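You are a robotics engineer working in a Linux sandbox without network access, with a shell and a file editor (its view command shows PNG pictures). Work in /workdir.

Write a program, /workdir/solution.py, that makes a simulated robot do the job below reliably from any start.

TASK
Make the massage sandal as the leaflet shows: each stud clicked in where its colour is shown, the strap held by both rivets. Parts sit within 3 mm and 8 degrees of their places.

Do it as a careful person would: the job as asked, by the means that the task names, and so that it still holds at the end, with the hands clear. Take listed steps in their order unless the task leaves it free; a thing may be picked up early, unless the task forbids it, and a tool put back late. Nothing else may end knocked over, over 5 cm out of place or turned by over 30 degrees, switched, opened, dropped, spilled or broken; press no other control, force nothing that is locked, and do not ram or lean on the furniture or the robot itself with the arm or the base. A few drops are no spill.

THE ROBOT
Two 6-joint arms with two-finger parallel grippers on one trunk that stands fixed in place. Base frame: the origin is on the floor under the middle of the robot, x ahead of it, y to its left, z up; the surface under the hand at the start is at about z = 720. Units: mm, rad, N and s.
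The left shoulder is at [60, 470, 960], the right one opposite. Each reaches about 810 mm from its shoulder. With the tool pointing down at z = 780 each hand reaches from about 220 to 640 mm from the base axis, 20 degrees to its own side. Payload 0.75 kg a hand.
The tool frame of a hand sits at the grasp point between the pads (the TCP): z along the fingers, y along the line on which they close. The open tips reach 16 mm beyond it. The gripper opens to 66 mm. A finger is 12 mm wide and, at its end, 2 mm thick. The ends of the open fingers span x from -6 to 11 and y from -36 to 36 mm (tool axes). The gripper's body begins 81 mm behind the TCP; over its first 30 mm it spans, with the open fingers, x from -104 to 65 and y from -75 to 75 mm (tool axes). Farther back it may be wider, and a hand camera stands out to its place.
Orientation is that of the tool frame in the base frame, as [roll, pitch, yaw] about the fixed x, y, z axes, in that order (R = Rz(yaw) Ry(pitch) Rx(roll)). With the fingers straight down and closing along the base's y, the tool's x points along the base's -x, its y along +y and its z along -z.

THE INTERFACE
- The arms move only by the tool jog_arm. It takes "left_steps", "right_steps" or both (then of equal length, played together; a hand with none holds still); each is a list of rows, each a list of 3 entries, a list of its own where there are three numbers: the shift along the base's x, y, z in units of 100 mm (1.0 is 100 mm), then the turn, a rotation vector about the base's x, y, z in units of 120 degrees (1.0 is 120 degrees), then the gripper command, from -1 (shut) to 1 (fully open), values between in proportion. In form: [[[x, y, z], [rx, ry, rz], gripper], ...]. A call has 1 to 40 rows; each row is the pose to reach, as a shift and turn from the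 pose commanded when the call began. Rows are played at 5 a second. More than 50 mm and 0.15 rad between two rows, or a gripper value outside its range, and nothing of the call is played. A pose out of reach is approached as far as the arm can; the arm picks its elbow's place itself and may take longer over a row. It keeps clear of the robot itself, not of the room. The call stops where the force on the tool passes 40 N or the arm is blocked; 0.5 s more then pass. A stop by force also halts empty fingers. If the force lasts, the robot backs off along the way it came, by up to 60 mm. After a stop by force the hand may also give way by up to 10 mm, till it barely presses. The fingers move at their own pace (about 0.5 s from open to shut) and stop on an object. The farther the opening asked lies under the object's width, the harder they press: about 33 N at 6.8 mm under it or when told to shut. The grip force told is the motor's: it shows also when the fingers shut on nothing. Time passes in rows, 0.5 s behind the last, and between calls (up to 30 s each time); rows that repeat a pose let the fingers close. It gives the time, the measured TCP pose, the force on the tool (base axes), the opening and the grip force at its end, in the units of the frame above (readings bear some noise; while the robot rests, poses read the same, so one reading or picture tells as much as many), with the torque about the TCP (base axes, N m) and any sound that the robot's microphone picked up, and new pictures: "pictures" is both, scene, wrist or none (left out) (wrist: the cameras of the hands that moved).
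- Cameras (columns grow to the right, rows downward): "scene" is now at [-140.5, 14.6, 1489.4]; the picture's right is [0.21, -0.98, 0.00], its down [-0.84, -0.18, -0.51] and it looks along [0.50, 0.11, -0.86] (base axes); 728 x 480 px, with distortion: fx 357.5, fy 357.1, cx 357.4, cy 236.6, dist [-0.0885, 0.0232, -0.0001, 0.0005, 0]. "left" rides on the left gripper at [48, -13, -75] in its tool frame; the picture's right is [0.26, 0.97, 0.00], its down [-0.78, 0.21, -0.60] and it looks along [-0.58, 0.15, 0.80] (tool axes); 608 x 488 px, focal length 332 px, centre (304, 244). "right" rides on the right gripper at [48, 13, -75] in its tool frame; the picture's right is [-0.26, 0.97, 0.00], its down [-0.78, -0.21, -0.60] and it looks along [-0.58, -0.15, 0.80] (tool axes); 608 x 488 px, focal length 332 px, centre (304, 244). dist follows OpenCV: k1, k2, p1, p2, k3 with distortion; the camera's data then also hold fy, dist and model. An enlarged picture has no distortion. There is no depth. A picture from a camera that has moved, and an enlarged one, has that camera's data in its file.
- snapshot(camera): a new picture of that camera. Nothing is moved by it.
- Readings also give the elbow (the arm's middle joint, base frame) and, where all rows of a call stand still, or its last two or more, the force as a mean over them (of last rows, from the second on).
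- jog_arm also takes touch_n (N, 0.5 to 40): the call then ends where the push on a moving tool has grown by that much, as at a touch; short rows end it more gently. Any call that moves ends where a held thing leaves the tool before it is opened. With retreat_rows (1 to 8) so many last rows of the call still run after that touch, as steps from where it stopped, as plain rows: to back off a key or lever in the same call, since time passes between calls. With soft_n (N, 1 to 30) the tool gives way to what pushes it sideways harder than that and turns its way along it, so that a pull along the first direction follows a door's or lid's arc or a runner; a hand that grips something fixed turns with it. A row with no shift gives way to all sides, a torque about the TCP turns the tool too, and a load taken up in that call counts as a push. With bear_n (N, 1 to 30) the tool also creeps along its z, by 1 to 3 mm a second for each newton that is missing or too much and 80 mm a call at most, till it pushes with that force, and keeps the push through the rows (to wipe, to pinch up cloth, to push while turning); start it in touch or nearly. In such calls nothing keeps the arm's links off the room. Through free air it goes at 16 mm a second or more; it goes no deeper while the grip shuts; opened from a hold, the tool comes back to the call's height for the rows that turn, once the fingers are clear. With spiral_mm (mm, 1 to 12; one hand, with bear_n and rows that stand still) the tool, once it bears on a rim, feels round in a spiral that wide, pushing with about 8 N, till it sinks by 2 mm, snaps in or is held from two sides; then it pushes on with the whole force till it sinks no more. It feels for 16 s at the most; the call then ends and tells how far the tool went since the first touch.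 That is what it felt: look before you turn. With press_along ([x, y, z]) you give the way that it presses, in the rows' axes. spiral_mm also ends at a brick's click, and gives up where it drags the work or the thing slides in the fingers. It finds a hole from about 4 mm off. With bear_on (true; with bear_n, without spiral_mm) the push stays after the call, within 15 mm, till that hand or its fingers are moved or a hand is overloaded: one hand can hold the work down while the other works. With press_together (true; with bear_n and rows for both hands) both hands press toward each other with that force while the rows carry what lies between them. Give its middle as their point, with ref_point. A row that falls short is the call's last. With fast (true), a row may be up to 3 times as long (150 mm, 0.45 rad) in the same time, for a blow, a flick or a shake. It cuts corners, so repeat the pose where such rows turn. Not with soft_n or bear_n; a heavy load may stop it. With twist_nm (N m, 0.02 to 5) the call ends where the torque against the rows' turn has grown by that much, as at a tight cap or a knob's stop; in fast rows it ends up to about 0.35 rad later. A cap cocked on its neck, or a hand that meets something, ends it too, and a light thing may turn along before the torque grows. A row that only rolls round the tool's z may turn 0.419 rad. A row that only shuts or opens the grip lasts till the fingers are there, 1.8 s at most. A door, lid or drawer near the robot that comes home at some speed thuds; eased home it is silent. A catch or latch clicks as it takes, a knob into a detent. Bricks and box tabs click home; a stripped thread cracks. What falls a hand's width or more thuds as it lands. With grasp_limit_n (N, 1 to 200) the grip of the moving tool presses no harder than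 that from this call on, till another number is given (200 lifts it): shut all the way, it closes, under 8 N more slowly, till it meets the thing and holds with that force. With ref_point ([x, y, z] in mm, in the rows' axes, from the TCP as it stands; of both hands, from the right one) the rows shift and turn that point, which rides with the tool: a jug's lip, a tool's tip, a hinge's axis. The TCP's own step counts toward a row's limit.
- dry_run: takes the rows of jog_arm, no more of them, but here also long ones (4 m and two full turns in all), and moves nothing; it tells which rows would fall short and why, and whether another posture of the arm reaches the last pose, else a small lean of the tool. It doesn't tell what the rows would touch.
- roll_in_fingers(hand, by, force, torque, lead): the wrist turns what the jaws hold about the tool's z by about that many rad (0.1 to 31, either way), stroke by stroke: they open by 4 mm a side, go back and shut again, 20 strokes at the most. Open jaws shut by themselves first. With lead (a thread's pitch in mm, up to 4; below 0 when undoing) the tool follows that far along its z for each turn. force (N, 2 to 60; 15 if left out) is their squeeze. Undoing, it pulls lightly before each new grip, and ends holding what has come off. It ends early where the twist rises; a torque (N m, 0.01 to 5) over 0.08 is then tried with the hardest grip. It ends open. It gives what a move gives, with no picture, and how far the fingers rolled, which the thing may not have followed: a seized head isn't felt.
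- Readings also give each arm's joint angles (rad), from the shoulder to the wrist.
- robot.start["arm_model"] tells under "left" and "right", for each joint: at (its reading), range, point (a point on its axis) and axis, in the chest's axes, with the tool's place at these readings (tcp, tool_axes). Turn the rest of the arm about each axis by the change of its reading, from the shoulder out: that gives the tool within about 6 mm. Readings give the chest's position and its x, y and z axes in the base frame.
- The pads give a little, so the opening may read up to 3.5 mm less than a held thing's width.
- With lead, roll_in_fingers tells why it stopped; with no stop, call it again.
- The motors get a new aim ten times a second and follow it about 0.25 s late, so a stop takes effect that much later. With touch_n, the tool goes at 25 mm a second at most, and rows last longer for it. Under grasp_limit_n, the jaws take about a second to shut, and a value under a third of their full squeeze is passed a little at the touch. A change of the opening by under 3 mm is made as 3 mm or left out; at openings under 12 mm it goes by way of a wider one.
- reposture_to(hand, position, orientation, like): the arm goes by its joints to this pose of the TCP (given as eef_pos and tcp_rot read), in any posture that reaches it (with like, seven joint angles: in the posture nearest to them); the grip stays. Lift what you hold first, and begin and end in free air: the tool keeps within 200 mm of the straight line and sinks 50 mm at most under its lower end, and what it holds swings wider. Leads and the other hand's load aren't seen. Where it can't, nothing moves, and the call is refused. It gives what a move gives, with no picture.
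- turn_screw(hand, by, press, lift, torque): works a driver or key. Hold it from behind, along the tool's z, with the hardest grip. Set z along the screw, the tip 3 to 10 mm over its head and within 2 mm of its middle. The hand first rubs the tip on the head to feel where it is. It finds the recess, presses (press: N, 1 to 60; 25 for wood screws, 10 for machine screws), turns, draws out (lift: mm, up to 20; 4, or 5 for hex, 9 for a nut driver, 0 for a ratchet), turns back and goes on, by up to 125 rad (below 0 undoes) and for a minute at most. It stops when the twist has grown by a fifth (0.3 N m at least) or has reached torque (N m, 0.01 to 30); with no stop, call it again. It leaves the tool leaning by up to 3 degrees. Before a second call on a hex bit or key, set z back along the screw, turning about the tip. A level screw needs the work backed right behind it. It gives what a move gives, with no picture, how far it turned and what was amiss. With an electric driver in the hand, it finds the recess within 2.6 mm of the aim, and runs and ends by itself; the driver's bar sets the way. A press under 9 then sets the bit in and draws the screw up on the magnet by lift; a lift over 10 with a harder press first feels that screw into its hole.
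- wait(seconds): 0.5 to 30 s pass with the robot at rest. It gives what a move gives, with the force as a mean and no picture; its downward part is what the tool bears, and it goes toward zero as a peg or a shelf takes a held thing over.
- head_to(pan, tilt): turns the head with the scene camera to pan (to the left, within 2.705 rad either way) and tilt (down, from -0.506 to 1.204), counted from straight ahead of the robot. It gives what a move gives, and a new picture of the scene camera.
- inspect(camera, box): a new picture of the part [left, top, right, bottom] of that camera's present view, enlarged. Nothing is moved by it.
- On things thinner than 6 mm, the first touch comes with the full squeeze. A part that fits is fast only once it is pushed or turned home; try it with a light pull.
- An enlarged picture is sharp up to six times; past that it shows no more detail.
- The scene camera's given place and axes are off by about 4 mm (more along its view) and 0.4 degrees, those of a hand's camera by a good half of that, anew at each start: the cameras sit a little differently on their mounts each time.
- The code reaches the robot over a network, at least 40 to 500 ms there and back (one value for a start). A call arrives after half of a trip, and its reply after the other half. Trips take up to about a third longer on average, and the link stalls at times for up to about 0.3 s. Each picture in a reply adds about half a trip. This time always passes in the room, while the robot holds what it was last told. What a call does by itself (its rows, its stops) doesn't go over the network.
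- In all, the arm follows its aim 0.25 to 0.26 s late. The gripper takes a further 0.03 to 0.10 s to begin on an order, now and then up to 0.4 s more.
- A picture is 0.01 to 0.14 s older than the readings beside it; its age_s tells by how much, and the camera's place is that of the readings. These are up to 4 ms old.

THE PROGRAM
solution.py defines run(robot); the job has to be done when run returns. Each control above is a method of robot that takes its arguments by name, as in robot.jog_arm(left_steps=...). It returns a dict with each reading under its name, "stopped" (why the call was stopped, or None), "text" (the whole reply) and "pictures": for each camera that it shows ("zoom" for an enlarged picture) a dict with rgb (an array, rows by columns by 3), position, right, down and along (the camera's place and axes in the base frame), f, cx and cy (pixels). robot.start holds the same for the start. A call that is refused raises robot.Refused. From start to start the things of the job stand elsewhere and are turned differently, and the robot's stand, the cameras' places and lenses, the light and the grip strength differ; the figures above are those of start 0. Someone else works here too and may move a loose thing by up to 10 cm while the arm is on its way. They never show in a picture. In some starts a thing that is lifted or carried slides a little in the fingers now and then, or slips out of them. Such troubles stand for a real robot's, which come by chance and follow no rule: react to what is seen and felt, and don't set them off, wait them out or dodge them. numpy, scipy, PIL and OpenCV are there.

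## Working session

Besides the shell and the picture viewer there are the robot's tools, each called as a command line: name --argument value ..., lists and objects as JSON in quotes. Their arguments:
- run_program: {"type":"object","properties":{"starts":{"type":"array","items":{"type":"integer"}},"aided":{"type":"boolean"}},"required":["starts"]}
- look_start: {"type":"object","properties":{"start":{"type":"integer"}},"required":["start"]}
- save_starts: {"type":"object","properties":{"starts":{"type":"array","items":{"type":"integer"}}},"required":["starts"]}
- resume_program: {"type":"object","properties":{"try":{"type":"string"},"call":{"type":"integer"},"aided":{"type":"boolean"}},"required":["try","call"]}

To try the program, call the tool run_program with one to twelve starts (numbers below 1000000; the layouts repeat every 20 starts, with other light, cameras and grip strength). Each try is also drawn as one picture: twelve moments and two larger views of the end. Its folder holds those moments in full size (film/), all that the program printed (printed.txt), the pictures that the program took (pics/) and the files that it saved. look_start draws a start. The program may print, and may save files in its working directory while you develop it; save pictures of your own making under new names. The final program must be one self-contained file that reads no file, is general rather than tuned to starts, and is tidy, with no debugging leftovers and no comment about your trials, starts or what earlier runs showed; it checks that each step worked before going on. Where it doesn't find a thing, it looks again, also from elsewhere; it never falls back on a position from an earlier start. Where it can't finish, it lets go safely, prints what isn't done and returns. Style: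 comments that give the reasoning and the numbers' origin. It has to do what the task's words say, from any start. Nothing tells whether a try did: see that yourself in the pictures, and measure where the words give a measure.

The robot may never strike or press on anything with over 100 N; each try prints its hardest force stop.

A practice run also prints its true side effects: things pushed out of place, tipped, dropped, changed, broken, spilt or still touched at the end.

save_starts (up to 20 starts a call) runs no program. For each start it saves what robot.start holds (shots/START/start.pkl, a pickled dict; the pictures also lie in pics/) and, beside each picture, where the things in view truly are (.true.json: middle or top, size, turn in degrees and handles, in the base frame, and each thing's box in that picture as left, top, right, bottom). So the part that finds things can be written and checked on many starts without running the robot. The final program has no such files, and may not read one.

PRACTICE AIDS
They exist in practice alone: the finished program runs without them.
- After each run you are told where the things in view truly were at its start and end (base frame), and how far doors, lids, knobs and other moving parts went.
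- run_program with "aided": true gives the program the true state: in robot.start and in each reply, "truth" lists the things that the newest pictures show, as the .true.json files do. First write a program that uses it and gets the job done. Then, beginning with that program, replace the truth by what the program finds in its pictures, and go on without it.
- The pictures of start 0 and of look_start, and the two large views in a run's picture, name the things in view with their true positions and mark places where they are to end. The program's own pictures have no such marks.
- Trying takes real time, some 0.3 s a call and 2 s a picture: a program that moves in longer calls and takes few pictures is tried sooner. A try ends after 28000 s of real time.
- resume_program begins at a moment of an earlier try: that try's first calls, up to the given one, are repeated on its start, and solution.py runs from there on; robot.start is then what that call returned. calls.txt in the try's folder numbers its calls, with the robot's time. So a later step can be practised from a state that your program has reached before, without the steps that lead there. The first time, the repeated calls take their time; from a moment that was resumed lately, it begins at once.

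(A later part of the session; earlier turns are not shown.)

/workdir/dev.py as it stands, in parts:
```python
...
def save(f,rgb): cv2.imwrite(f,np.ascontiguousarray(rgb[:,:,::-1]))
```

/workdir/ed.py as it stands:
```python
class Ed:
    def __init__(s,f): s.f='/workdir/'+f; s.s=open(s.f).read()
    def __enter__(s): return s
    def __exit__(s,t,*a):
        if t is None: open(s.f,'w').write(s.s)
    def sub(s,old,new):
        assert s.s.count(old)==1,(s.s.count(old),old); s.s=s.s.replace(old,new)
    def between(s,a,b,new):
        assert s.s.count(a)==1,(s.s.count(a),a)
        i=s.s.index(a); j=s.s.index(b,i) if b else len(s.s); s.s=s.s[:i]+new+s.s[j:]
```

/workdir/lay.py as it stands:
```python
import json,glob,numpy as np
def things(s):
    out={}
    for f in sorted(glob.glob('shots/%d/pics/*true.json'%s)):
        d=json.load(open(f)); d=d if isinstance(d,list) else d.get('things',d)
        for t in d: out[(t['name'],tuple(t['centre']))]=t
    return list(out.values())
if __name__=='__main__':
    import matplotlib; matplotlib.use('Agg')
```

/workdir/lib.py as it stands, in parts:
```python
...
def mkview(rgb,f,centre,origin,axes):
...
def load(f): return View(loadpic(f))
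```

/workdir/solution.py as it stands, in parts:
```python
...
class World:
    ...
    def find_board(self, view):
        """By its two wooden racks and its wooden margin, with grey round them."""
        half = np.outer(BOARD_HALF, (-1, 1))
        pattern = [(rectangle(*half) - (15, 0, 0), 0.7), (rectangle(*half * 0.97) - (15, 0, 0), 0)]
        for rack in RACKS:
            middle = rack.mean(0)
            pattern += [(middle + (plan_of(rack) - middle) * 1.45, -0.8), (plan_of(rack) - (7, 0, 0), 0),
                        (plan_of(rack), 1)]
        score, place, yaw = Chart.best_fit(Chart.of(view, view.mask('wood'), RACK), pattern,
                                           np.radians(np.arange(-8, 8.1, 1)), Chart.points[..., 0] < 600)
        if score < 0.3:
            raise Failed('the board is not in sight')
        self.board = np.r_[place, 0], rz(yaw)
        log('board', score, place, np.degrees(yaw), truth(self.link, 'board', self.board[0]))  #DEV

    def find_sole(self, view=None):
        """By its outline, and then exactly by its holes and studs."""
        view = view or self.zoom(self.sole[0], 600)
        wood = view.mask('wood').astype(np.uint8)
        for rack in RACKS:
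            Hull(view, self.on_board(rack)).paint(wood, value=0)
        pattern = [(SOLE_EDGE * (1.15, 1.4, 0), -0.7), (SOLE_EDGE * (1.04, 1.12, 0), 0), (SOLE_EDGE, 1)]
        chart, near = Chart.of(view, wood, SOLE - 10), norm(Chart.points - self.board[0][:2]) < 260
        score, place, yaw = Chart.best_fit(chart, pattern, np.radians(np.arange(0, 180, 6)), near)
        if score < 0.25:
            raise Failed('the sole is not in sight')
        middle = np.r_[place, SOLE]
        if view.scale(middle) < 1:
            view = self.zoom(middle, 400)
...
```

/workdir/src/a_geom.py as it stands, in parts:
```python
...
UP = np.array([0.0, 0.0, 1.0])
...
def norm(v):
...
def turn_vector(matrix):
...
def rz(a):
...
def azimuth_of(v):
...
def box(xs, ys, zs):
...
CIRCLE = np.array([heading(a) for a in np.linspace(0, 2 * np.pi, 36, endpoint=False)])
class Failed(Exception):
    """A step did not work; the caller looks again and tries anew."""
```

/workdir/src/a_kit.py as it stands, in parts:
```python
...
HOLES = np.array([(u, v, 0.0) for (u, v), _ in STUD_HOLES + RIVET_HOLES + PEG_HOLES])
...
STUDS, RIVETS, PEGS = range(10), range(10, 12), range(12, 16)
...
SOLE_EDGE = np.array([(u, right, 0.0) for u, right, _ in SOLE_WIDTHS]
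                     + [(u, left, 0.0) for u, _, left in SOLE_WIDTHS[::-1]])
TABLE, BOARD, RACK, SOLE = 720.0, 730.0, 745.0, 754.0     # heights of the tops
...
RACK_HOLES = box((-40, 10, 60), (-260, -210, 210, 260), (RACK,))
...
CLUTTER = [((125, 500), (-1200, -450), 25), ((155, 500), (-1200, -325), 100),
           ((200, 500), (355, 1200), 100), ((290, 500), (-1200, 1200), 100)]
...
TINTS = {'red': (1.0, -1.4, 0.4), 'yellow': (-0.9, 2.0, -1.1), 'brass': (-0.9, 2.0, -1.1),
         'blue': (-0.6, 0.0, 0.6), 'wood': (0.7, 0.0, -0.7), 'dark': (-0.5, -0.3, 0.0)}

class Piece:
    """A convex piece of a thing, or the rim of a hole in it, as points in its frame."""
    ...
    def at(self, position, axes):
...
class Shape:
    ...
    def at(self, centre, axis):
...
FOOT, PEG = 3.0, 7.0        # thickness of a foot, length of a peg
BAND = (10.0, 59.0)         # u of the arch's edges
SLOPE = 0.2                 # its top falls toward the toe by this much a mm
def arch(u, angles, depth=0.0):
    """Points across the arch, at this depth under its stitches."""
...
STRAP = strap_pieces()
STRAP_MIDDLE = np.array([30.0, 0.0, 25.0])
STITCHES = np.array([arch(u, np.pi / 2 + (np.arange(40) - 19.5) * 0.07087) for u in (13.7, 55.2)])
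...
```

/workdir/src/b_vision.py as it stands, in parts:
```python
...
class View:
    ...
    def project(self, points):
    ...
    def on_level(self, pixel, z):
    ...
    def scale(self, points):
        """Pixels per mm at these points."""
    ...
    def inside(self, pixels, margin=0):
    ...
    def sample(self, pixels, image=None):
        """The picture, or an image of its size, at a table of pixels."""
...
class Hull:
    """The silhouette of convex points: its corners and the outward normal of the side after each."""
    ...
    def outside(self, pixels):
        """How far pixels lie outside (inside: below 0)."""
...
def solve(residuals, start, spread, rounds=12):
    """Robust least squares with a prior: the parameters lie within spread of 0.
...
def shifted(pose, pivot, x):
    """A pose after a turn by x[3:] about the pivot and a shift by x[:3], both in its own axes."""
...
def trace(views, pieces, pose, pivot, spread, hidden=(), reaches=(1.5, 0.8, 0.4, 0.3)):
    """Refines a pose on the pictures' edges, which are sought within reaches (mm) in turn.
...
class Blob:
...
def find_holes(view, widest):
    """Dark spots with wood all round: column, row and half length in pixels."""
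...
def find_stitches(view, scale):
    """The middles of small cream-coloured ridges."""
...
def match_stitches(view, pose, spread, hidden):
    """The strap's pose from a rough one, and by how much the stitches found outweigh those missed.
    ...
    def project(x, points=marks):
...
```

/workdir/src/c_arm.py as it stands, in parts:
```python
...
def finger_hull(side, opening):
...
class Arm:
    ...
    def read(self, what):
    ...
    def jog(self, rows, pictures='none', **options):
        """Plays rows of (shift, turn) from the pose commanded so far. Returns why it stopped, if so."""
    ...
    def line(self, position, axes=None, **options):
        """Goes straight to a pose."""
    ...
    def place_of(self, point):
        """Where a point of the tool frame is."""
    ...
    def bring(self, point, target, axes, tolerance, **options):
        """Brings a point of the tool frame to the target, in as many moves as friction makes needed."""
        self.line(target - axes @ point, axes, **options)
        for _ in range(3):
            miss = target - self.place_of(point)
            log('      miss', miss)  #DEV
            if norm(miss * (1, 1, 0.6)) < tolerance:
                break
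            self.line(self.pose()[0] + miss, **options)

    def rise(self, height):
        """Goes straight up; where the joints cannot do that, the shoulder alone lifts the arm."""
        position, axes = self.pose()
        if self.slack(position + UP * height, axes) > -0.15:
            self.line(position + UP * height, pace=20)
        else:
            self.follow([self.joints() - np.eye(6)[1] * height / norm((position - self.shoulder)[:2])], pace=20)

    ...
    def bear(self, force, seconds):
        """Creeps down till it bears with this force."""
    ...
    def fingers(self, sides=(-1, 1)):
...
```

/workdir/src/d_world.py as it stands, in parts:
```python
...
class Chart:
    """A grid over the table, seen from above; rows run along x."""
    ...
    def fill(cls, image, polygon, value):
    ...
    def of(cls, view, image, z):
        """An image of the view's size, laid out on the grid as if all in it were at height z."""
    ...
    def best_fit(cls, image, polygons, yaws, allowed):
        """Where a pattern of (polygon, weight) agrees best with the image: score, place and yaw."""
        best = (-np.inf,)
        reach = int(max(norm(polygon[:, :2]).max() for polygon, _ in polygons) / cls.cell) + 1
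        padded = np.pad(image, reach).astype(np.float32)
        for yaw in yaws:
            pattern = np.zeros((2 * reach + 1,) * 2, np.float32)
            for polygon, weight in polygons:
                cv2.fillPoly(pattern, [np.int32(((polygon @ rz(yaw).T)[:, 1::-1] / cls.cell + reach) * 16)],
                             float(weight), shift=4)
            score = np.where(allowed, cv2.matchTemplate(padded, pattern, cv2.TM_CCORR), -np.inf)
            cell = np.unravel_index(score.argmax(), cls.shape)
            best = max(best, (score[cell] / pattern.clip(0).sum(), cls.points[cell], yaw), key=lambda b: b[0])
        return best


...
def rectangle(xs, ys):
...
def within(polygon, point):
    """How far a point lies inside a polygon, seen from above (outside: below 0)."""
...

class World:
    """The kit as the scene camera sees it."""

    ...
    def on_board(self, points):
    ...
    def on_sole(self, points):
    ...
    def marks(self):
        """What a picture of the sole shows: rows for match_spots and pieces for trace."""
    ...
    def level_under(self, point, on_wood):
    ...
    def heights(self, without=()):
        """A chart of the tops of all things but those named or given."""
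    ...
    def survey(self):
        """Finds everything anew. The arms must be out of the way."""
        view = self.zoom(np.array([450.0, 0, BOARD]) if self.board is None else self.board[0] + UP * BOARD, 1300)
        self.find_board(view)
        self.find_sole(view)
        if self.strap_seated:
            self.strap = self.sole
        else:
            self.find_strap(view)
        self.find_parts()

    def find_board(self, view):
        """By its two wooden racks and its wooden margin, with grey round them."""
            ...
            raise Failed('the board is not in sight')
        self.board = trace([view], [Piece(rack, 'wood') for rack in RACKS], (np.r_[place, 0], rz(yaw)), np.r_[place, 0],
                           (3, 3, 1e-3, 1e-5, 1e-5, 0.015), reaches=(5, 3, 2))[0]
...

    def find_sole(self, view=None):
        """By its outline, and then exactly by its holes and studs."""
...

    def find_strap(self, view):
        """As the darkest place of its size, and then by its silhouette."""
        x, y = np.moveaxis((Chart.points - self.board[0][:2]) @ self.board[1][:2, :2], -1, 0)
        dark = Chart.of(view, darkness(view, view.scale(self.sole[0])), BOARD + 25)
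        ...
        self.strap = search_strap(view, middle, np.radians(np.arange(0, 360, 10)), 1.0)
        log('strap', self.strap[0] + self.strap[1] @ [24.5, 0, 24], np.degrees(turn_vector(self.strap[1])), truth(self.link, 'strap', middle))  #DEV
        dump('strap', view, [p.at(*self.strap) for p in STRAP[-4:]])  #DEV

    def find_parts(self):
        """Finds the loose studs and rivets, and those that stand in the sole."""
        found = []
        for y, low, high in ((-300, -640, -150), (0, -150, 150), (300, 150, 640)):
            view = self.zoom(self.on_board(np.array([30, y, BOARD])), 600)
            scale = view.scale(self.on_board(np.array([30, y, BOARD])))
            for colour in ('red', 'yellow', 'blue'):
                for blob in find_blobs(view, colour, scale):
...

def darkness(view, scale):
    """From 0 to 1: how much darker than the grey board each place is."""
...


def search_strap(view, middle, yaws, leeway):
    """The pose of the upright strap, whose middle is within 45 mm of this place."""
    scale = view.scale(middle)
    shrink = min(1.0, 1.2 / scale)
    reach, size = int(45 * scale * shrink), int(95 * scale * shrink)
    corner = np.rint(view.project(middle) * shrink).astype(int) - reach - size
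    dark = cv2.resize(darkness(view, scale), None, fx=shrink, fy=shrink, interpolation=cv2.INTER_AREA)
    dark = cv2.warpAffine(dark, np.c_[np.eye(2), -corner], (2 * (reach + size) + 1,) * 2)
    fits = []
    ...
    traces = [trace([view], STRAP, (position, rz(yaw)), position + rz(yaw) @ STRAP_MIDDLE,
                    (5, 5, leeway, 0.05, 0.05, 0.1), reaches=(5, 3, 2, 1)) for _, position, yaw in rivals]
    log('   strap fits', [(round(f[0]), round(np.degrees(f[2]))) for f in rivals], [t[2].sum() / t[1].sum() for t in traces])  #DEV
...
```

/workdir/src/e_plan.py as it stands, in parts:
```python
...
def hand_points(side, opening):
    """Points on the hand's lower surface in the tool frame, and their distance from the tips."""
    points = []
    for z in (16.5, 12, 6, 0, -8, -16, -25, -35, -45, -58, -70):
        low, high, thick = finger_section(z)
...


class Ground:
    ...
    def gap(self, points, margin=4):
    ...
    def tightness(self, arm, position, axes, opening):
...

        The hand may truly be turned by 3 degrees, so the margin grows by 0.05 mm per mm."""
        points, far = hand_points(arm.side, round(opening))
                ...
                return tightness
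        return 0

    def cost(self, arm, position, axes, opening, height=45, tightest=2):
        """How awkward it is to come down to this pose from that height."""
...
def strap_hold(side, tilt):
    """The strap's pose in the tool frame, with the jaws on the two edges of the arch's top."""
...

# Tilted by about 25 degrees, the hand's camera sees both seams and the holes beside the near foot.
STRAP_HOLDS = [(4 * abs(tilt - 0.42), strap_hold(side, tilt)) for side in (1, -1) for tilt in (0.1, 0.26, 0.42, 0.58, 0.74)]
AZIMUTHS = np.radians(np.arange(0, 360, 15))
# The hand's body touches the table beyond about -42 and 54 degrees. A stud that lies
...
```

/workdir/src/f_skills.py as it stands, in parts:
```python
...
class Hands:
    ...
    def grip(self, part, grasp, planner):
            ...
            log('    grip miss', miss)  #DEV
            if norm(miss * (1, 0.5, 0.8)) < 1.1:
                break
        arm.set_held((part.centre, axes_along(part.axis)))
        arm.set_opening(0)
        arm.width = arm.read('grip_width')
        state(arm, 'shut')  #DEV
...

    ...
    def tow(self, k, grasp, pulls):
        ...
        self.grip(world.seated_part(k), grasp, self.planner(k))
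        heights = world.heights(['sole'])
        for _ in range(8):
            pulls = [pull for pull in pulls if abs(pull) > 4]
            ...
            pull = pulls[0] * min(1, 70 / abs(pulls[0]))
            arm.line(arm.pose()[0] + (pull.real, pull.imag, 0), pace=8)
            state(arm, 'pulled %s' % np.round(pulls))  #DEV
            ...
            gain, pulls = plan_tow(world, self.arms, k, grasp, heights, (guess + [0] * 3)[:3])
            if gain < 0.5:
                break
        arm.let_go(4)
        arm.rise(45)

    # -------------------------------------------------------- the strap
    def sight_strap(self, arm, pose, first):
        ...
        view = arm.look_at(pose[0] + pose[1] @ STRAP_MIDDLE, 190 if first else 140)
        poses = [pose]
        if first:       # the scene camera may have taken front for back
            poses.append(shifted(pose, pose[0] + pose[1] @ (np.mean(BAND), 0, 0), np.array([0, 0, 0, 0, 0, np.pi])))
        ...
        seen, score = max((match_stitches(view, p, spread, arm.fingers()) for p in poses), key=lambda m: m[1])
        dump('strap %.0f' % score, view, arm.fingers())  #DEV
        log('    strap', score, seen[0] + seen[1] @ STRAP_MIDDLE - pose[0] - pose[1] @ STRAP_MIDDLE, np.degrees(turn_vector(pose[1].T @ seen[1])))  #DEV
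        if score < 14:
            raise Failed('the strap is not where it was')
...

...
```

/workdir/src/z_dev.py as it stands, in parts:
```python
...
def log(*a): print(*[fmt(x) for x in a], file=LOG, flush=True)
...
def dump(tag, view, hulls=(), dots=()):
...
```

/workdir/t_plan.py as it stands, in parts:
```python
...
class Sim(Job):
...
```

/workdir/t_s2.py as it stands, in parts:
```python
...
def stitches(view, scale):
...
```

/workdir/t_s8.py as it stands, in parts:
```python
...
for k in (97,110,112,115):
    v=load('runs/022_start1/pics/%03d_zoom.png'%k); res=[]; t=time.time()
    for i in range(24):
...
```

```bash
cd /workdir && cat t_s5.py; cat > t_s9.py <<'E'
from lib import *
np.set_printoptions(precision=2,suppress=True,linewidth=200)
po,X=pickle.load(open('/tmp/o/ba2.pkl','rb'))
for s in (0,1):
    print(np.c_[X[s]+[0,0,-1.2],STITCHES[s,:len(X[s])],np.r_[0,norm(np.diff(X[s],axis=0))]])
print(STITCHES[0,15:21],norm(np.diff(STITCHES[0,:21],axis=0)))
E
python3 t_s9.py
```

```text
from lib import *
from scipy.optimize import least_squares
np.set_printoptions(precision=2,suppress=True,linewidth=160)
po,X=pickle.load(open('/tmp/o/ba2.pkl','rb'))
S=pickle.load(open('runs/021_start1/shots.pkl','rb')); V=[mkview(*s[:5]) for s in S]
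t=(np.arange(17)+2.5)*np.pi/44
def f(x):
    W,z0,H0,H1,p=x
    return np.r_[[np.r_[W*np.cos(t)**p-X[s,:,1],z0+H*np.sin(t)**p-X[s,:,2]] for s,H in((0,H0),(1,H1))]].ravel()
o=least_squares(f,[45,4,55,45,.8]); print(o.x,np.sqrt(np.mean(o.fun**2)),np.abs(o.fun).max())
def arch(u,W,H,z0,n=25):
    t=np.linspace(0,np.pi,n); return np.c_[np.full(n,u),W*np.sign(np.cos(t))*np.abs(np.cos(t))**.8,z0+H*np.abs(np.sin(t))**.8]
names='u0 u1 W H0 H1 th fa fb vi vo r zb pr pl hr'.split(); x=np.array([10.5,58.5,45.1,55.2,45.2,4,-14,60,32,46,5,1.2,3,7,3.3])
def model(x):
    u0,u1,W,H0,H1,th,fa,fb,vi,vo,r,zb,pr,pl,hr=x
    e=np.array([arch(u+s*d,W-i,H-i,FOOT) for u,H,s in((u0,H0,1),(u1,H1,-1)) for i,d in((0,1.2),(th*.2,0.3),(th/2,0),(th*.8,0.3),(th,1.2))])
    P=[Piece(e[:,k:k+2].reshape(-1,3),'dark') for k in range(24)]
    C=CIRCLE[::2]
    for s in(1,-1):
        pts=np.concatenate([c*[1,s,1]+C*r for c in box((fa+r,fb-r),(vi+r,vo-r),(zb,FOOT))])
        P+=[Piece(pts,'dark')]
    P+=[Piece(HOLES[k]+np.r_[C*pr+UP*zb,C*pr+UP*(zb-pl)],'dark') for k in PEGS]
    return P
ims=[]
for k in (1,3,6,7):
    v=V[k]; z=1.4
    im=cv2.resize((np.clip(v.rgb/255*2.6,0,1)**0.6*255).astype(np.uint8),None,fx=z,fy=z,interpolation=cv2.INTER_CUBIC)
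    P=model(x); pts,n,num=outline(v,P,po[k],[])
    for q in (v.project(po[k][0]+pts@po[k][1].T)+.5)*z-.5: cv2.circle(im,tuple(np.int32(q*16).tolist()),12,(255,0,0),-1,cv2.LINE_AA,4)
    for kk in RIVETS:
        for q in (v.project(po[k][0]+(HOLES[kk]+UP*FOOT+CIRCLE[::2]*x[-1])@po[k][1].T)+.5)*z-.5: cv2.circle(im,tuple(np.int32(q*16).tolist()),12,(0,255,0),-1,cv2.LINE_AA,4)
    ims.append(im)
Image.fromarray(np.vstack([np.hstack(ims[:2]),np.hstack(ims[2:])])).save('v/a.png')Traceback (most recent call last):
  File "/workdir/t_s9.py", line 3, in <module>
    po,X=pickle.load(open('/tmp/o/ba2.pkl','rb'))
                     ~~~~^^^^^^^^^^^^^^^^^^^^^^^
FileNotFoundError: [Errno 2] No such file or directory: '/tmp/o/ba2.pkl'
```

```bash
cd /workdir && cat > t_s9.py <<'E'
from lib import *
import lib
from scipy.optimize import least_squares
np.set_printoptions(precision=2,suppress=True,linewidth=200)
S=pickle.load(open('runs/021_start1/shots.pkl','rb')); V=[mkview(*s[:5]) for s in S]; H=[s[6] for s in S]
for k in (97,110,112,115): V.append(load('runs/022_start1/pics/%03d_zoom.png'%k)); H.append([])
rng=np.random.default_rng(0); A=rz(np.radians(-18)); true=(np.array([339,54,763.])-A@[22.2,0,26],A)
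poses=[];spots=[]
for k,v in enumerate(V):
    r=[match_stitches(v,shifted(true,true[0]+A@STRAP_MIDDLE,rng.normal(0,1,6)*[5,5,5,.03,.03,.04]),(9,9,9,.08,.08,.1),H[k]) for i in range(25)]
    p,s=max(r,key=lambda a:a[1]); poses.append(p); spots.append(find_stitches(v,v.scale(p[0]+p[1]@STRAP_MIDDLE))); print(k,round(s),p[0],np.degrees(turn_vector(A.T@p[1])))
use=[k for k in range(12) if k not in (0,4,8)]
def model(x):
    out=[]
    for s in (0,1):
        h=x[2+s*40:42+s*40].reshape(20,2); out.append(np.c_[np.full(40,x[s]),np.r_[h,h[::-1]*[-1,1]]])
    return np.concatenate(out)
x0=np.r_[13.7,55.2,STITCHES[0,:20,1:].ravel(),STITCHES[1,:20,1:].ravel()]; y=np.r_[x0,np.zeros(6*12)]
along=np.gradient(STITCHES,axis=1).reshape(-1,3); outward=np.cross(along,(1,0,-SLOPE))
def pose(y,k): return shifted(poses[k],poses[k][0]+poses[k][1]@STRAP_MIDDLE,y[82+6*k:88+6*k]*[1,1,1,.02,.02,.02])
for it in range(4):
    M=model(y); obs=[]
    for k in use:
        p=pose(y,k); v=V[k]; W=p[0]+M@p[1].T; sight=(v.origin-p[0])@p[1]-M
        d=norm(spots[k][:,None]-v.project(W))/v.scale(W); j=d.argmin(0)
        ok=((sight*outward).sum(1)>.3*norm(sight)*norm(outward))&(d.min(0)<1.1)&v.inside(v.project(W),8)
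        obs.append((k,np.flatnonzero(ok),spots[k][j[ok]]))
    def res(y):
        M=model(y); r=[]
        for k,n,s in obs:
            p=pose(y,k); W=p[0]+M[n]@p[1].T; r.append(((V[k].project(W)-s)/V[k].scale(W)[:,None]).ravel())
        w=np.r_[1,1,np.tile(np.repeat(np.where(np.arange(20)<14,.3,.03),2),2)]
        return np.r_[np.concatenate(r),(y[:82]-x0)*w,y[82:]*.003]
    o=least_squares(res,y,loss='soft_l1',f_scale=.15); y=o.x; print(np.median(np.abs(o.fun[:-154])),sum(len(n) for _,n,_ in obs))
M=model(y).reshape(2,40,3); cnt=np.bincount(np.concatenate([n for _,n,_ in obs]),minlength=80).reshape(2,40); cnt=cnt[:,:20]+cnt[:,:19:-1]
print(np.c_[M[0,:20,1:],(M-STITCHES)[0,:20,1:],cnt[0],M[1,:20,1:],(M-STITCHES)[1,:20,1:],cnt[1]])
for k in use: print(k,norm((pose(y,k)[0]+HOLES[PEGS]@pose(y,k)[1].T)-(poses[k][0]+HOLES[PEGS]@poses[k][1].T)))
pickle.dump((M,cnt),open('v/stitches.pkl','wb'))
E
OMP_NUM_THREADS=1 python3 t_s9.py
```

```text
0 0 [301.85  26.79 715.9 ] [ 0.18 -0.92  0.83]
1 31 [309.11  62.8  737.56] [-0.9   1.23  2.51]
2 36 [319.9   54.77 736.56] [-1.84  0.73 -1.  ]
3 34 [317.07  57.4  739.95] [-1.32  1.37  0.11]
4 12 [308.61  57.23 743.29] [-0.83  3.28  0.66]
5 36 [318.74  55.11 746.61] [-0.6   1.47  1.47]
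6 35 [322.28  55.77 746.06] [-1.09  1.12  2.16]
7 31 [316.9   59.83 741.78] [-0.46  1.19  2.4 ]
8 12 [316.36  58.8  739.07] [-5.4   0.65 -0.09]
9 22 [314.78  57.12 745.31] [-0.85  1.46  1.64]
10 18 [315.66  57.76 744.36] [-0.17  1.34  1.67]
11 29 [315.93  57.72 744.16] [-0.54  1.53  1.63]
0.029958632970019154 348
0.032659321004428 358
0.03218006231469734 358
0.03219677437388094 357
[[44.81 17.5   0.09 -0.04  5.   44.74 15.15  0.02 -0.27  5.  ]
 [44.24 21.61  0.08  0.01  6.   44.14 18.69 -0.03 -0.17  5.  ]
 [43.49 25.46  0.05  0.07  6.   43.46 21.99  0.02 -0.08  7.  ]
 [42.59 29.02  0.05  0.07  6.   42.5  25.03 -0.04 -0.05  7.  ]
 [41.47 32.38  0.    0.09  6.   41.41 27.91 -0.06 -0.01  7.  ]
 [40.19 35.5  -0.04  0.07  6.   40.14 30.59 -0.09  0.    8.  ]
 [38.75 38.44 -0.07  0.06  6.   38.68 33.06 -0.14 -0.03  9.  ]
 [37.13 41.2  -0.11  0.06  6.   37.09 35.39 -0.15 -0.03  9.  ]
 [35.32 43.75 -0.18  0.07  7.   35.28 37.58 -0.21 -0.01  9.  ]
 [33.39 46.09 -0.2   0.05  7.   33.32 39.57 -0.27 -0.01  9.  ]
 [31.27 48.24 -0.25  0.04  8.   31.21 41.39 -0.31 -0.02  9.  ]
 [28.97 50.2  -0.3   0.05  9.   28.9  43.06 -0.38 -0.01  9.  ]
 [26.51 51.96 -0.36  0.06  9.   26.44 44.54 -0.43 -0.01  9.  ]
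 [23.9  53.49 -0.39  0.06  9.   23.82 45.8  -0.47 -0.05  9.  ]
 [21.03 54.76 -0.49  0.   11.   20.98 46.89 -0.54 -0.07 10.  ]
 [18.16 55.98 -0.4   0.12 11.   18.03 47.9  -0.53 -0.   11.  ]
 [14.91 56.82 -0.47  0.07 12.   14.83 48.64 -0.55 -0.01 10.  ]
 [11.34 57.37 -0.57 -0.05 13.   11.34 49.16 -0.57 -0.06 14.  ]
 [ 7.53 57.86 -0.53  0.01 15.    7.49 49.55 -0.57 -0.05 15.  ]
 [ 2.88 58.15 -0.59  0.07 14.    2.96 49.84 -0.51  0.05 14.  ]]
1 [1.29 1.24 1.3  1.25]
2 [0.97 1.04 1.21 1.29]
3 [1.75 1.79 1.85 1.9 ]
5 [1.52 1.41 1.21 1.1 ]
6 [1.3  1.31 1.16 1.16]
7 [1.83 1.76 1.74 1.69]
9 [0.99 0.93 0.83 0.78]
10 [1.37 1.39 1.17 1.05]
11 [1.17 1.05 1.04 0.97]
```

```bash
cd /workdir && python3 - <<'E'
from ed import Ed
with Ed('src/a_kit.py') as e:
    e.between("    side, rise = np.sign(np.cos(angles))","def strap_pieces",'''    side, rise = np.sign(np.cos(angles)) * np.abs(np.cos(angles)) ** 0.8, np.abs(np.sin(angles)) ** 0.8
    return np.c_[np.full(len(angles), u), (45.45 - depth) * side, FOOT + 0.7 + (57.2 - SLOPE * u - depth) * rise]


''')
    e.between("STITCHES = np.array(","def pieces_of",'''# Each of its two seams has 40 stitches; a stitch spans 0.8 of one of the arch's 44 sections.
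STITCHES = np.array([sum(arch(u, (np.arange(2, 42) + end) * np.pi / 44) for end in (0.1, 0.9)) / 2 for u in (13.7, 55.2)])


''')
E
cat > t_s10.py <<'E'
from lib import *
np.set_printoptions(precision=2,suppress=True,linewidth=200)
M,cnt=pickle.load(open('v/stitches.pkl','rb')); print(np.abs(M-STITCHES)[:,:20].max(1), (M-STITCHES)[0,:20,1:].T, M[:,0,0])
S=pickle.load(open('runs/021_start1/shots.pkl','rb')); V=[mkview(*s[:5]) for s in S]; H=[s[6] for s in S]
for k in (97,110,112,115): V.append(load('runs/022_start1/pics/%03d_zoom.png'%k)); H.append([])
rng=np.random.default_rng(0); A=rz(np.radians(-18)); true=(np.array([339,54,763.])-A@[22.2,0,26],A)
poses=[]; tiles=[]
for k,v in enumerate(V):
    r=[match_stitches(v,shifted(true,true[0]+A@STRAP_MIDDLE,rng.normal(0,1,6)*[5,5,5,.03,.03,.04]),(9,9,9,.08,.08,.1),H[k]) for i in range(25)]
    p,s=max(r,key=lambda a:a[1]); poses.append(p); print(k,round(s),p[0],np.degrees(turn_vector(A.T@p[1])),np.round([a[1] for a in r]).astype(int))
pickle.dump(poses,open('v/poses.pkl','wb'))
for k in (1,2,3,5,6,7):
    v,p=V[k],poses[k]; side=np.sign(((v.origin-p[0])@p[1])[1]); c=v.project(p[0]+p[1]@[22,39*side,0]); z=2.6
    T=np.array([[z,0,390-c[0]*z],[0,z,190-c[1]*z]])
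    im=cv2.warpAffine((np.clip(v.rgb/255*2.6,0,1)**0.6*255).astype(np.uint8),T,(780,380),flags=cv2.INTER_CUBIC)
    pts=[HOLES[j]+UP*FOOT+CIRCLE[::2]*3.3 for j in RIVETS]+[HOLES[j]-UP*PEG+CIRCLE[::2]*2.6 for j in PEGS if HOLES[j,1]*side>0]+[HOLES[j]-UP*3+CIRCLE[::2]*3 for j in PEGS if HOLES[j,1]*side>0]
    for q in v.project(p[0]+np.concatenate(pts)@p[1].T)*z+T[:,2]: cv2.circle(im,tuple(np.int32(q*16).tolist()),14,(255,0,0),-1,cv2.LINE_AA,4)
    cv2.putText(im,'%d scale %.1f'%(k,z*v.scale(p[0]+p[1]@[22,39*side,0])),(4,16),0,.6,(255,255,0)); tiles.append(im)
Image.fromarray(np.vstack([np.hstack(tiles[j:j+2]) for j in (0,2,4)])).save('v/a.png')
E
OMP_NUM_THREADS=1 python3 t_s10.py
```

```text
[[0.19 0.1  0.17]
 [0.19 0.16 0.12]] [[-0.05 -0.06 -0.08 -0.06 -0.08 -0.08 -0.07 -0.06 -0.07 -0.03 -0.02 -0.02 -0.01  0.02 -0.03  0.1   0.06 -0.03 -0.02 -0.09]
 [ 0.17  0.12  0.12  0.08  0.07  0.02  0.01  0.    0.   -0.02 -0.02 -0.01  0.01  0.01 -0.04  0.08  0.03 -0.08 -0.03  0.04]] [13.51 55.39]
0 0 [301.85  26.79 715.9 ] [ 0.18 -0.92  0.83] [ 0 -3 -7 -3 -3 -2 -4  0  0 -4  0  0  0 -1 -4 -2 -4 -2 -5  0  0 -6  0 -2 -6]
1 31 [310.77  63.77 736.98] [-0.53  0.98  1.92] [31 21 31 31 31 31 31 31 31 31  9 31 10 31 31 31 31 13 31 12 15 31 11 31 31]
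2 36 [320.55  55.27 736.05] [-1.69  0.47 -1.37] [35 36 36 35 35 36 36 35 35 35 35 35 35  6 35 35 36 35 35 35 35 36 35 36 35]
3 39 [315.68  58.6  739.71] [-1.    1.88  0.73] [39 38 39 39 39 39 39 38 39 39 39 39 39 39 39 39 39 39 39 39 39 39 39 38 39]
4 32 [310.98  56.41 744.  ] [-1.06  2.53  1.09] [30 30 31 32 30 31 32 30 31 32 32 30 30 30 32 30 31 30 31 31 31 31 30 29 30]
5 34 [317.5   54.83 746.52] [-1.03  1.8   1.03] [33 34 33 33 33 32 33 33 32 33 33 33 32 33 33 33 34 33 33 33 33 33 33 33 33]
6 30 [322.59  55.31 745.57] [-0.86  0.92  2.57] [30 29 29 29 29 29 29 30 29 29 29 29 29 30 29 29 30 29 29 29 29 30 30 30 29]
7 39 [318.38  58.4  740.46] [-0.95  0.75  2.78] [39 39 39 39 39 39 39 39 39 39 39 39 39 39 39 39 39 39 39 39 39 39 39 39 39]
8 15 [316.86  59.71 739.21] [-4.07  0.51 -0.25] [15 14 15 15 15 15 15 15 15 15 14 14 15 15 12 14 15 15 15 15 15 15 15 15 15]
9 21 [314.85  57.43 744.7 ] [-0.7   1.36  1.52] [21 20 19 21 19 19 20 19 19 21 19 20 20 20 20 20 19 20 -2 19 20 20 20 20 20]
10 23 [315.65  57.2  744.37] [-1.04  1.2   1.78] [ 21  22  23  21  22  21  22   1  22  22  21  22  22  22  21  23  21  21  22  23 -22  21  22  22  21]
11 28 [316.05  56.82 744.1 ] [-1.5   1.19  1.89] [-11  26  -2  28  26  26  27  28  26  28  27  27  27  26  27  27  27  27  27 -21  27  27  27  26  26]
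```

View /workdir/v/a.png

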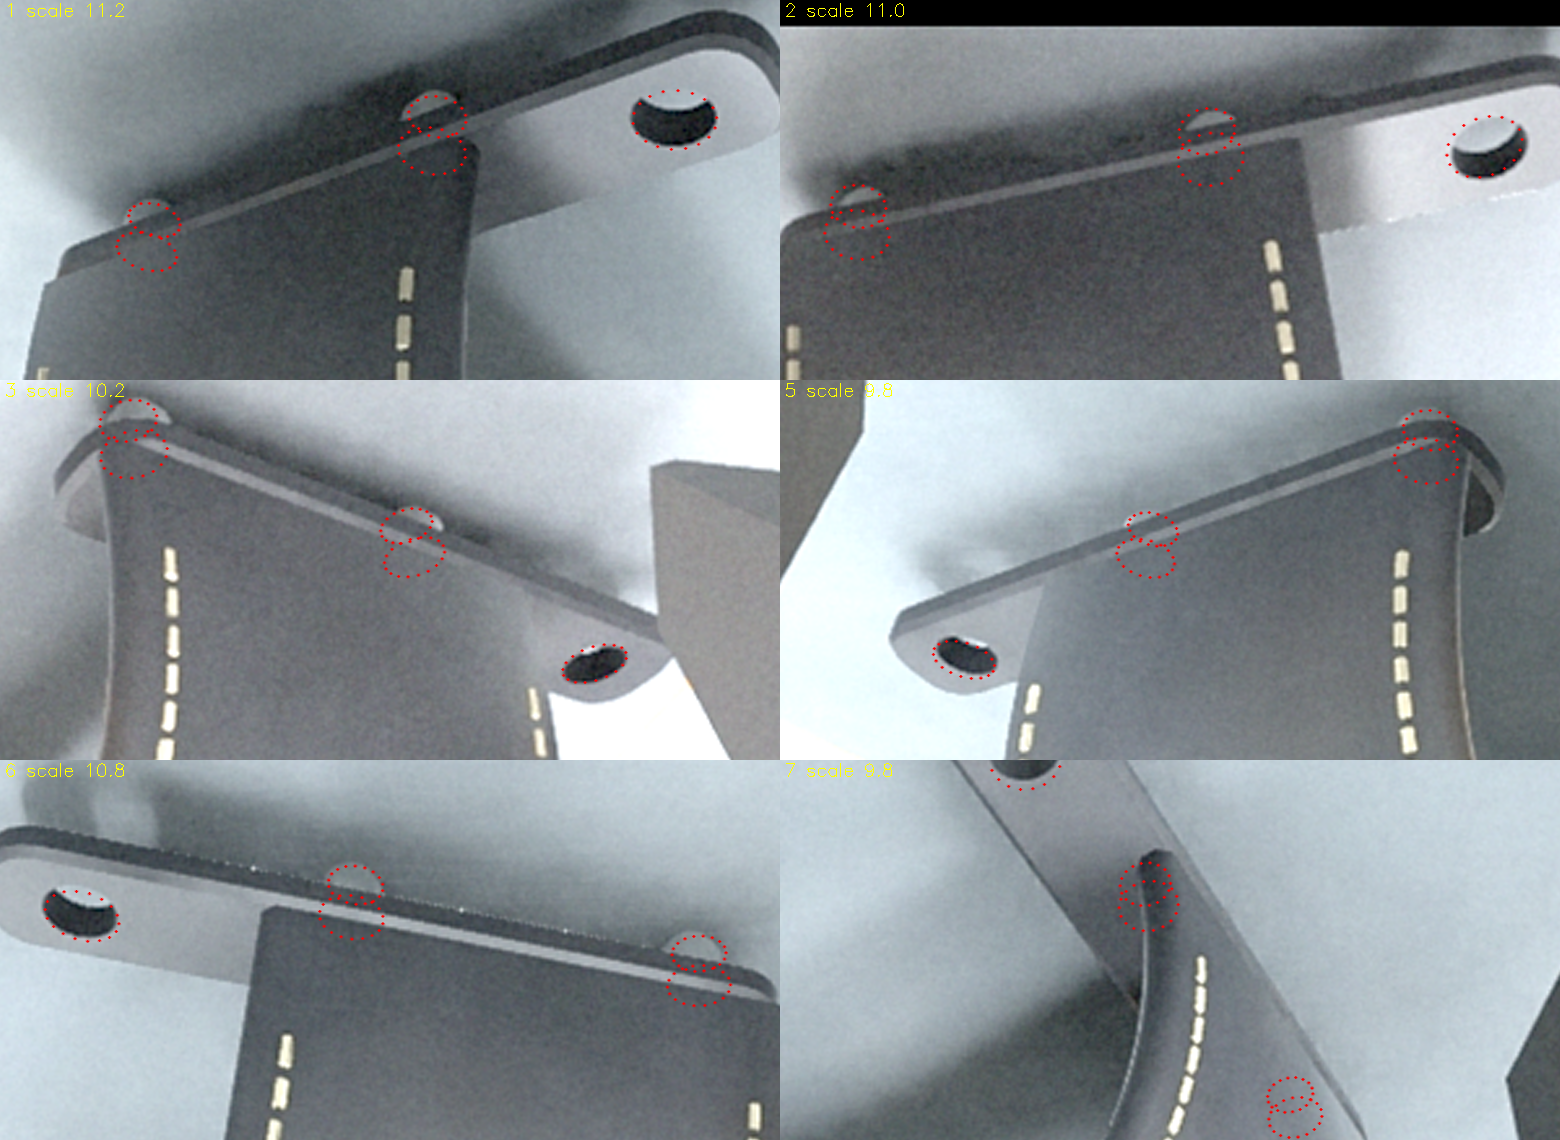

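```bash
cd /workdir && sed -i 's/for u in (13.7, 55.2)\])/for u in (13.5, 55.4)])/' src/a_kit.py && OMP_NUM_THREADS=1 python3 t_s10.py | tail -12 | cut -c1-70; cat > t_s11.py <<'E'
from t_plan import *
s=Sim(1); w=s.world; w.filled=set(STUDS); w.clicked=set(STUDS); marks=w.marks()[0]
M=STITCHES.reshape(-1,3); along=np.gradient(STITCHES,axis=1).reshape(-1,3); outward=np.cross(along,(1,0,-SLOPE))
for side in (1,-1):
  for tilt in (-.6,-.4,-.25,-.1,.1,.26,.42,.58,.74):
    load=strap_hold(side,tilt); v=s.arms[0].lens; hid=[Hull(v,finger_hull(k,50)) for k in (1,-1)]
    def px(x,P=M): p=shifted(load,load[0]+load[1]@STRAP_MIDDLE,x); return v.project(p[0]+P@p[1].T)
    sight=(v.origin-load[0])@load[1]-M; q=px(np.zeros(6)); ok=((sight*outward).sum(1)>.3*norm(sight)*norm(outward))&v.inside(q,4)
    for h in hid: ok&=h.outside(q)>5
    J=np.array([(px(d)-q)[ok].ravel()/1e-4/.3 for d in np.eye(6)*1e-4]).T; C=np.linalg.inv(J.T@J)
    tips=lambda x:(lambda p:((p[0]+(HOLES[PEGS]-UP*7)@p[1].T)@load[1])[:,:2].ravel())(shifted(load,load[0]+load[1]@STRAP_MIDDLE,x))
    G=np.array([(tips(d)-tips(0*d))/1e-4 for d in np.eye(6)*1e-4]).T
    hid+=[Hull(v,p.at(*load)) for p in STRAP]; q=v.project(load[0]+(marks[:,:3]-UP*11)@load[1].T); m=v.inside(q,15)
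    for h in hid: m&=h.outside(q)>8
    print(side,tilt,ok.sum(),np.sqrt(np.diag(G@C@G.T)).max().round(2),'marks',np.flatnonzero(m))
E
python3 t_s11.py
```

```text
0 0 [301.85  26.79 715.9 ] [ 0.18 -0.92  0.83] [ 0 -3 -6 -3 -3 -2 -4  
1 31 [310.66  63.86 737.03] [-0.42  1.19  2.32] [31 13 31 31 22 31 31 
2 41 [320.49  55.89 735.97] [-1.35  0.78 -0.98] [41 41 41 41 41 41 41 
3 40 [316.05  59.05 739.4 ] [-0.92  1.53  0.29] [39 39 39 39 39 39 39 
4 35 [311.13  56.28 743.62] [-1.08  2.08  1.16] [33 33 33 35 33 33 35 
5 39 [317.5   54.14 746.23] [-1.15  1.48  1.51] [38 39 38 38 38 38 38 
6 36 [322.19  54.31 745.54] [-1.39  1.1   2.26] [36 35 35 35 35 35 35 
7 39 [318.27  58.47 740.52] [-0.98  1.03  2.6 ] [39 39 39 38 38 38 38 
8 15 [315.91  59.4  738.44] [-1.82  1.29  0.08] [14 13 14 14 14 14 14 
9 29 [314.65  56.73 744.21] [-1.06  1.37  1.66] [29 28 27 29 27 28 28 
10 27 [315.4   56.63 744.  ] [-1.34  1.33  1.82] [ 26  27  27  26  27 
11 34 [315.86  56.6  743.8 ] [-1.49  1.33  1.89] [ 34  34  34  34  34 
1 -0.6 46 0.1 marks []
1 -0.4 45 0.1 marks [2 4 8]
1 -0.25 47 0.1 marks [0 2 4 8]
1 -0.1 44 0.11 marks [0 2 4 8 9]
1 0.1 42 0.12 marks [0 1 2 3 4 8 9]
1 0.26 37 0.13 marks [0 1 2 3 4 7 8 9]
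1 0.42 34 0.14 marks [1 2 3 4 7 9]
1 0.58 29 0.15 marks [1 3 4 7 9]
1 0.74 24 0.22 marks [1 3 7]
-1 -0.6 46 0.1 marks [1 7]
-1 -0.4 46 0.1 marks [1 3 7 9]
-1 -0.25 46 0.1 marks [1 3 7 9]
-1 -0.1 46 0.1 marks [1 2 3 7 9]
-1 0.1 43 0.12 marks [2 4 7 9]
-1 0.26 40 0.12 marks [2 4 7 9]
-1 0.42 36 0.13 marks [4 7 9]
-1 0.58 29 0.17 marks [4 7 9]
-1 0.74 24 0.27 marks [7]
```

```bash
cd /workdir && python3 - <<'E'
from ed import Ed
with Ed('src/a_kit.py') as e:
    e.sub("'wood': (0.7, 0.0, -0.7), ","")
with Ed('src/d_world.py') as e:
    e.between("        self.board = trace([view], [Piece(rack","    def find_sole(",'''        self.board = np.r_[place, 0], rz(yaw)

    def fit_board(self, views):
        """More exactly by the free holes of the racks."""
        seen = [view.on_level(spot[:2], RACK) for view in views for spot in find_holes(view, 15) if spot[2] < 6]
        seen = np.reshape(seen, (-1, 1, 3))
        spots, holes = np.nonzero(norm(seen - self.on_board(RACK_HOLES)) < 9)

        def residuals(x):
            position, axes = shifted(self.board, self.board[0], x)
            return (position + RACK_HOLES[holes] @ axes.T - seen[spots, 0])[:, :2].ravel() / 0.5

        self.board = shifted(self.board, self.board[0], solve(residuals, np.zeros(6), np.array([3, 3, 1e-3, 1e-6, 1e-6, 0.01]))[0])
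        log('board', len(spots), self.board[0], np.degrees(azimuth_of(self.board[1][:, 0])))  #DEV

''')
    e.sub('''        self.find_board(view)
        self.find_sole(view)
''','''        self.find_board(view)
        tiles = [self.zoom(self.on_board(middle), 600) for middle, _, _ in TILES]
        self.fit_board(tiles[::2])
        self.find_sole(view)
''')
    e.sub("        self.find_parts()\n","        self.find_parts(tiles)\n")
    e.sub("def find_parts(self):","def find_parts(self, tiles):")
    e.between("        for y, low, high in ((-300","            for colour in ('red'",'''        for view, (middle, low, high) in zip(tiles, TILES):
            scale = view.scale(self.on_board(middle))
''')
    e.sub("class World:",'''# Three enlarged pictures show the board and the table round it: their middles and the y that each is for.
TILES = [(np.array([30, y, BOARD]), low, high) for y, low, high in ((-300, -640, -150), (0, -150, 150), (300, 150, 640))]


class World:''')
    e.between("        x, y = np.moveaxis((Chart.points","        log('strap', self.strap[0]",'''        allowed = Chart.fill(np.zeros(Chart.shape, np.float32), self.on_board(rectangle((-165, 200), (-620, 620))), 1)
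        for xs, ys, _ in CLUTTER:
            Chart.fill(allowed, self.on_board(rectangle(xs, ys)), 0)
        grey = np.median(view.sample(view.project(self.on_board(box(range(-120, 121, 20), range(-300, 301, 20), (BOARD,))))[None]).max(2))
        dark = Chart.of(view, darkness(view, grey), BOARD + 25)
        dark = cv2.GaussianBlur(dark * allowed, (0, 0), 20 / Chart.cell)
        middle = np.r_[Chart.points[np.unravel_index(dark.argmax(), Chart.shape)], BOARD + 25]
        view = self.zoom(middle, 320)
        level = self.level_under(middle, within(self.on_sole(SOLE_EDGE), middle) > 20)
        middle = view.on_level(view.project(middle), level + PEG + STRAP_MIDDLE[2])
        position, axes = search_strap(view, darkness(view, grey), middle)
        # Its size tells its distance less well than the height of what it stands on does.
        seen = position + axes @ STRAP_MIDDLE
        self.strap = position + view.on_level(view.project(seen), middle[2]) - seen, axes
        log('   dark', dark.max(), grey)  #DEV
''')
    e.between("def darkness(view, scale):","    scale = view.scale(middle)\n    shrink",'''def darkness(view, grey):
    """From 0 to 1: how much darker than the board's grey each place is. The strap is half as bright."""
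    return np.clip((0.85 - cv2.GaussianBlur(view.rgb.max(2), (0, 0), 0.8) / grey) / 0.3, 0, 1)


def search_strap(view, dark, middle):
    """The pose of the upright strap, whose middle is within 45 mm of this place."""
''')
    e.sub("cv2.resize(darkness(view, scale), None","cv2.resize(dark, None")
    e.sub("    for yaw in yaws:\n        position = middle","    for yaw in np.radians(np.arange(0, 360, 10)):\n        position = middle")
    e.sub("(5, 5, leeway, 0.05","(5, 5, 1, 0.05")
with Ed('src/e_plan.py') as e:
    e.sub("for z in (16.5, 12, 6, 0, -8, -16, -25, -35, -45, -58, -70):","for z in (16.5, 13, 9, 5, 0, -5, -11, -17, -25, -35, -45, -58, -70):")
    e.between("        The hand may truly be turned by 3 degrees","        return 0\n\n    def cost",'''        The tips may all but touch. Farther up, allowance is made for a hand that truly is
        2 or 3 mm lower and turned by 2 or 3 degrees."""
        points, far = hand_points(arm.side, round(opening))
        points, margin = position + points @ axes.T, (far > 20).astype(int) + (far > 60)
        for more, needed, tightness in ((0, 0.04 * far - 1, np.inf), (1, np.minimum(0.2 * far - 1.5, 2 + 0.035 * far), 6),
                                        (2, np.minimum(0.3 * far - 2, 3 + 0.055 * far), 2)):
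            if np.any(self.gap(points, margin + more) < needed):
                return tightness
''')
    e.between("# Tilted by about 25 degrees","AZIMUTHS =",'''# Nearly upright, the hand's camera sees most of both seams and the studs before and behind the strap.
STRAP_HOLDS = [(4 * abs(tilt - 0.12), strap_hold(side, tilt)) for side in (1, -1) for tilt in (-0.3, -0.1, 0.1, 0.3, 0.5)]
''')
with Ed('src/c_arm.py') as e:
    e.between("        self.line(target - axes @ point, axes, **options)","    def rise(",'''        self.line(target - axes @ point, axes, **options)
        for _ in range(3):
            miss = target - self.place_of(point)
            log('      miss', miss, self.read('force'))  #DEV
            if norm(miss * (1, 1, 0.6)) < tolerance:
                break
            # Friction alone reads as up to 15 N. More than that is something in the way.
            if self.read('force')[2] > 15 and miss[2] < 0:
                self.jog([(UP * 3, np.zeros(3))] * 2)
                break
            self.line(self.pose()[0] + miss, **options)

''')
with Ed('src/f_skills.py') as e:
    e.sub('''            if norm(miss * (1, 0.5, 0.8)) < 1.1:
                break
''','''            if norm(miss * (1, 0.5, 0.8)) < 1.1:
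                break
        if norm(miss * (1, 0.5, 0.8)) > 3:
            raise Failed('the fingers do not get round a %s part' % part.kind)
''')
    e.sub("        heights = world.heights(['sole'])\n","        heights, level = world.heights(['sole']), arm.pose()[0][2]\n")
    e.sub("arm.line(arm.pose()[0] + (pull.real, pull.imag, 0), pace=8)","arm.line(np.r_[arm.pose()[0][:2] + (pull.real, pull.imag), level - 1], pace=8)")
    e.sub('''            if gain < 0.5:
                break
''','''            if gain < 0.5:
                break
        if arm.pose()[0][2] > level + 2:        # it has lifted this end of the sole
            arm.bear(2, 1.2)
''')
    e.between("        poses = [pose]\n","        dump('strap %.0f'",'''        spread = np.array((9, 9, 9, 0.08, 0.08, 0.1) if first else (3, 3, 3, 0.06, 0.04, 0.04))
        # The search settles in the wrong place now and then, so it begins from several poses.
        pivot = pose[0] + pose[1] @ (np.mean(BAND), 0, 25)
        poses = [shifted(pose, pivot, spread * x) for x in np.r_[np.zeros((1, 6)), np.eye(6)[2:4], -np.eye(6)[2:4]] * 0.6]
        if first:       # the scene camera may have taken front for back
            poses += [shifted(p, pivot, np.array([0, 0, 0, 0, 0, np.pi])) for p in poses]
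        seen, score = max((match_stitches(view, p, spread, arm.fingers()) for p in poses), key=lambda m: m[1])
''')
    e.sub("if score < 14:","if score < 11:")
E
cat > t_w2.py <<'E'
# replays find_strap on the saved scene pictures of a run (wide view, then the nearest zoom)
from lib import *
import sys
for r in sys.argv[1:]:
    V=[(f,load(f)) for f in sorted(glob.glob(r+'/pics/*zoom.png'))]; V=[(f,v) for f,v in V if v.origin[2]>1400]
    for i,(f,v) in enumerate(V):
        if v.scale(np.array([410,0,730.]))>.7: continue
        class L: last={}
        w=World(L)
        def zoom(p,width):
            c=[u for _,u in V[i:i+7]]; return min(c,key=lambda u:abs(np.log(728/u.scale(p)/width))*300+norm(u.project(p)-[364,240]))
        w.zoom=lambda p,width: v if width>1000 else zoom(p,width)
        try: w.survey()
        except Failed as e: log('FAILED',e)
E
python3 t_w2.py runs/022_start1; grep -v "^    d\|^parts\|^sole" /tmp/o/log.txt | cut -c1-150 | head -60
```

```text
board 8 [413.0, 1.7, 0.0] 0.07
   strap fits [(1262, 340), (1219, 160)] [np.float64(0.42178770949720673), np.float64(0.14224137931034483)]
   dark 0.87 114.64
strap [342.5, 53.7, 761.3] [2.4, 2.7, -17.5] None
board 9 [413.0, 1.8, 0.0] 0.06
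   strap fits [(1264, 340), (1219, 160)] [np.float64(0.4596100278551532), np.float64(0.15948275862068967)]
   dark 0.87 115.65
strap [342.6, 53.7, 761.3] [2.1, 2.8, -17.6] None
board 9 [413.0, 1.8, 0.0] 0.06
   strap fits [(1265, 340), (1219, 160)] [np.float64(0.4428969359331476), np.float64(0.11255411255411256)]
   dark 0.88 115.6
strap [342.4, 53.7, 761.3] [2.4, 2.8, -17.5] None
board 16 [412.8, 1.9, 0.0] 0.09
   strap fits [(324, 30), (265, 210)] [np.float64(0.9552238805970149), np.float64(0.5892857142857143)]
   dark 0.52 117.12
strap [311.8, 496.2, 751.1] [0.4, 1.0, 27.5] None
board 16 [412.8, 1.9, 0.0] 0.09
   strap fits [(326, 30), (265, 210)] [np.float64(0.9384615384615385), np.float64(0.6071428571428571)]
   dark 0.52 117.5
strap [311.8, 496.1, 751.1] [0.5, 1.0, 27.5] None
board 14 [412.8, 2.0, 0.0] 0.1
   strap fits [(326, 30), (265, 210)] [np.float64(0.9402985074626866), np.float64(0.6181818181818182)]
   dark 0.52 117.5
strap [311.8, 496.1, 751.1] [0.4, 1.0, 27.5] None
board 9 [413.0, 1.8, 0.0] 0.06
   strap fits [(1407, 30), (1137, 210)] [np.float64(0.8248847926267281), np.float64(0.4539877300613497)]
   dark 0.52 117.58
strap [312.4, 496.6, 751.0] [0.7, 0.6, 27.4] None
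board 17 [412.9, 1.7, 0.0] 0.05
   strap fits [(332, 30), (263, 210)] [np.float64(0.9230769230769231), np.float64(0.5964912280701754)]
   dark 0.52 116.97
strap [311.8, 496.0, 751.1] [0.6, 1.1, 27.8] None
board 16 [412.9, 1.7, 0.0] 0.03
   strap fits [(332, 30), (263, 210)] [np.float64(0.9230769230769231), np.float64(0.5964912280701754)]
   dark 0.52 117.17
strap [311.8, 496.0, 751.1] [0.6, 1.1, 27.8] None
board 14 [413.0, 1.9, 0.0] 0.05
   strap fits [(332, 30), (263, 210)] [np.float64(0.9230769230769231), np.float64(0.5714285714285714)]
   dark 0.51 116.97
strap [311.8, 496.0, 751.1] [0.6, 1.1, 27.8] None
board 9 [413.0, 1.8, 0.0] 0.07
   strap fits [(1401, 30), (1136, 210)] [np.float64(0.8440366972477065), np.float64(0.2883435582822086)]
   dark 0.52 117.31
strap [312.4, 496.5, 751.0] [0.7, 0.7, 27.4] None
```

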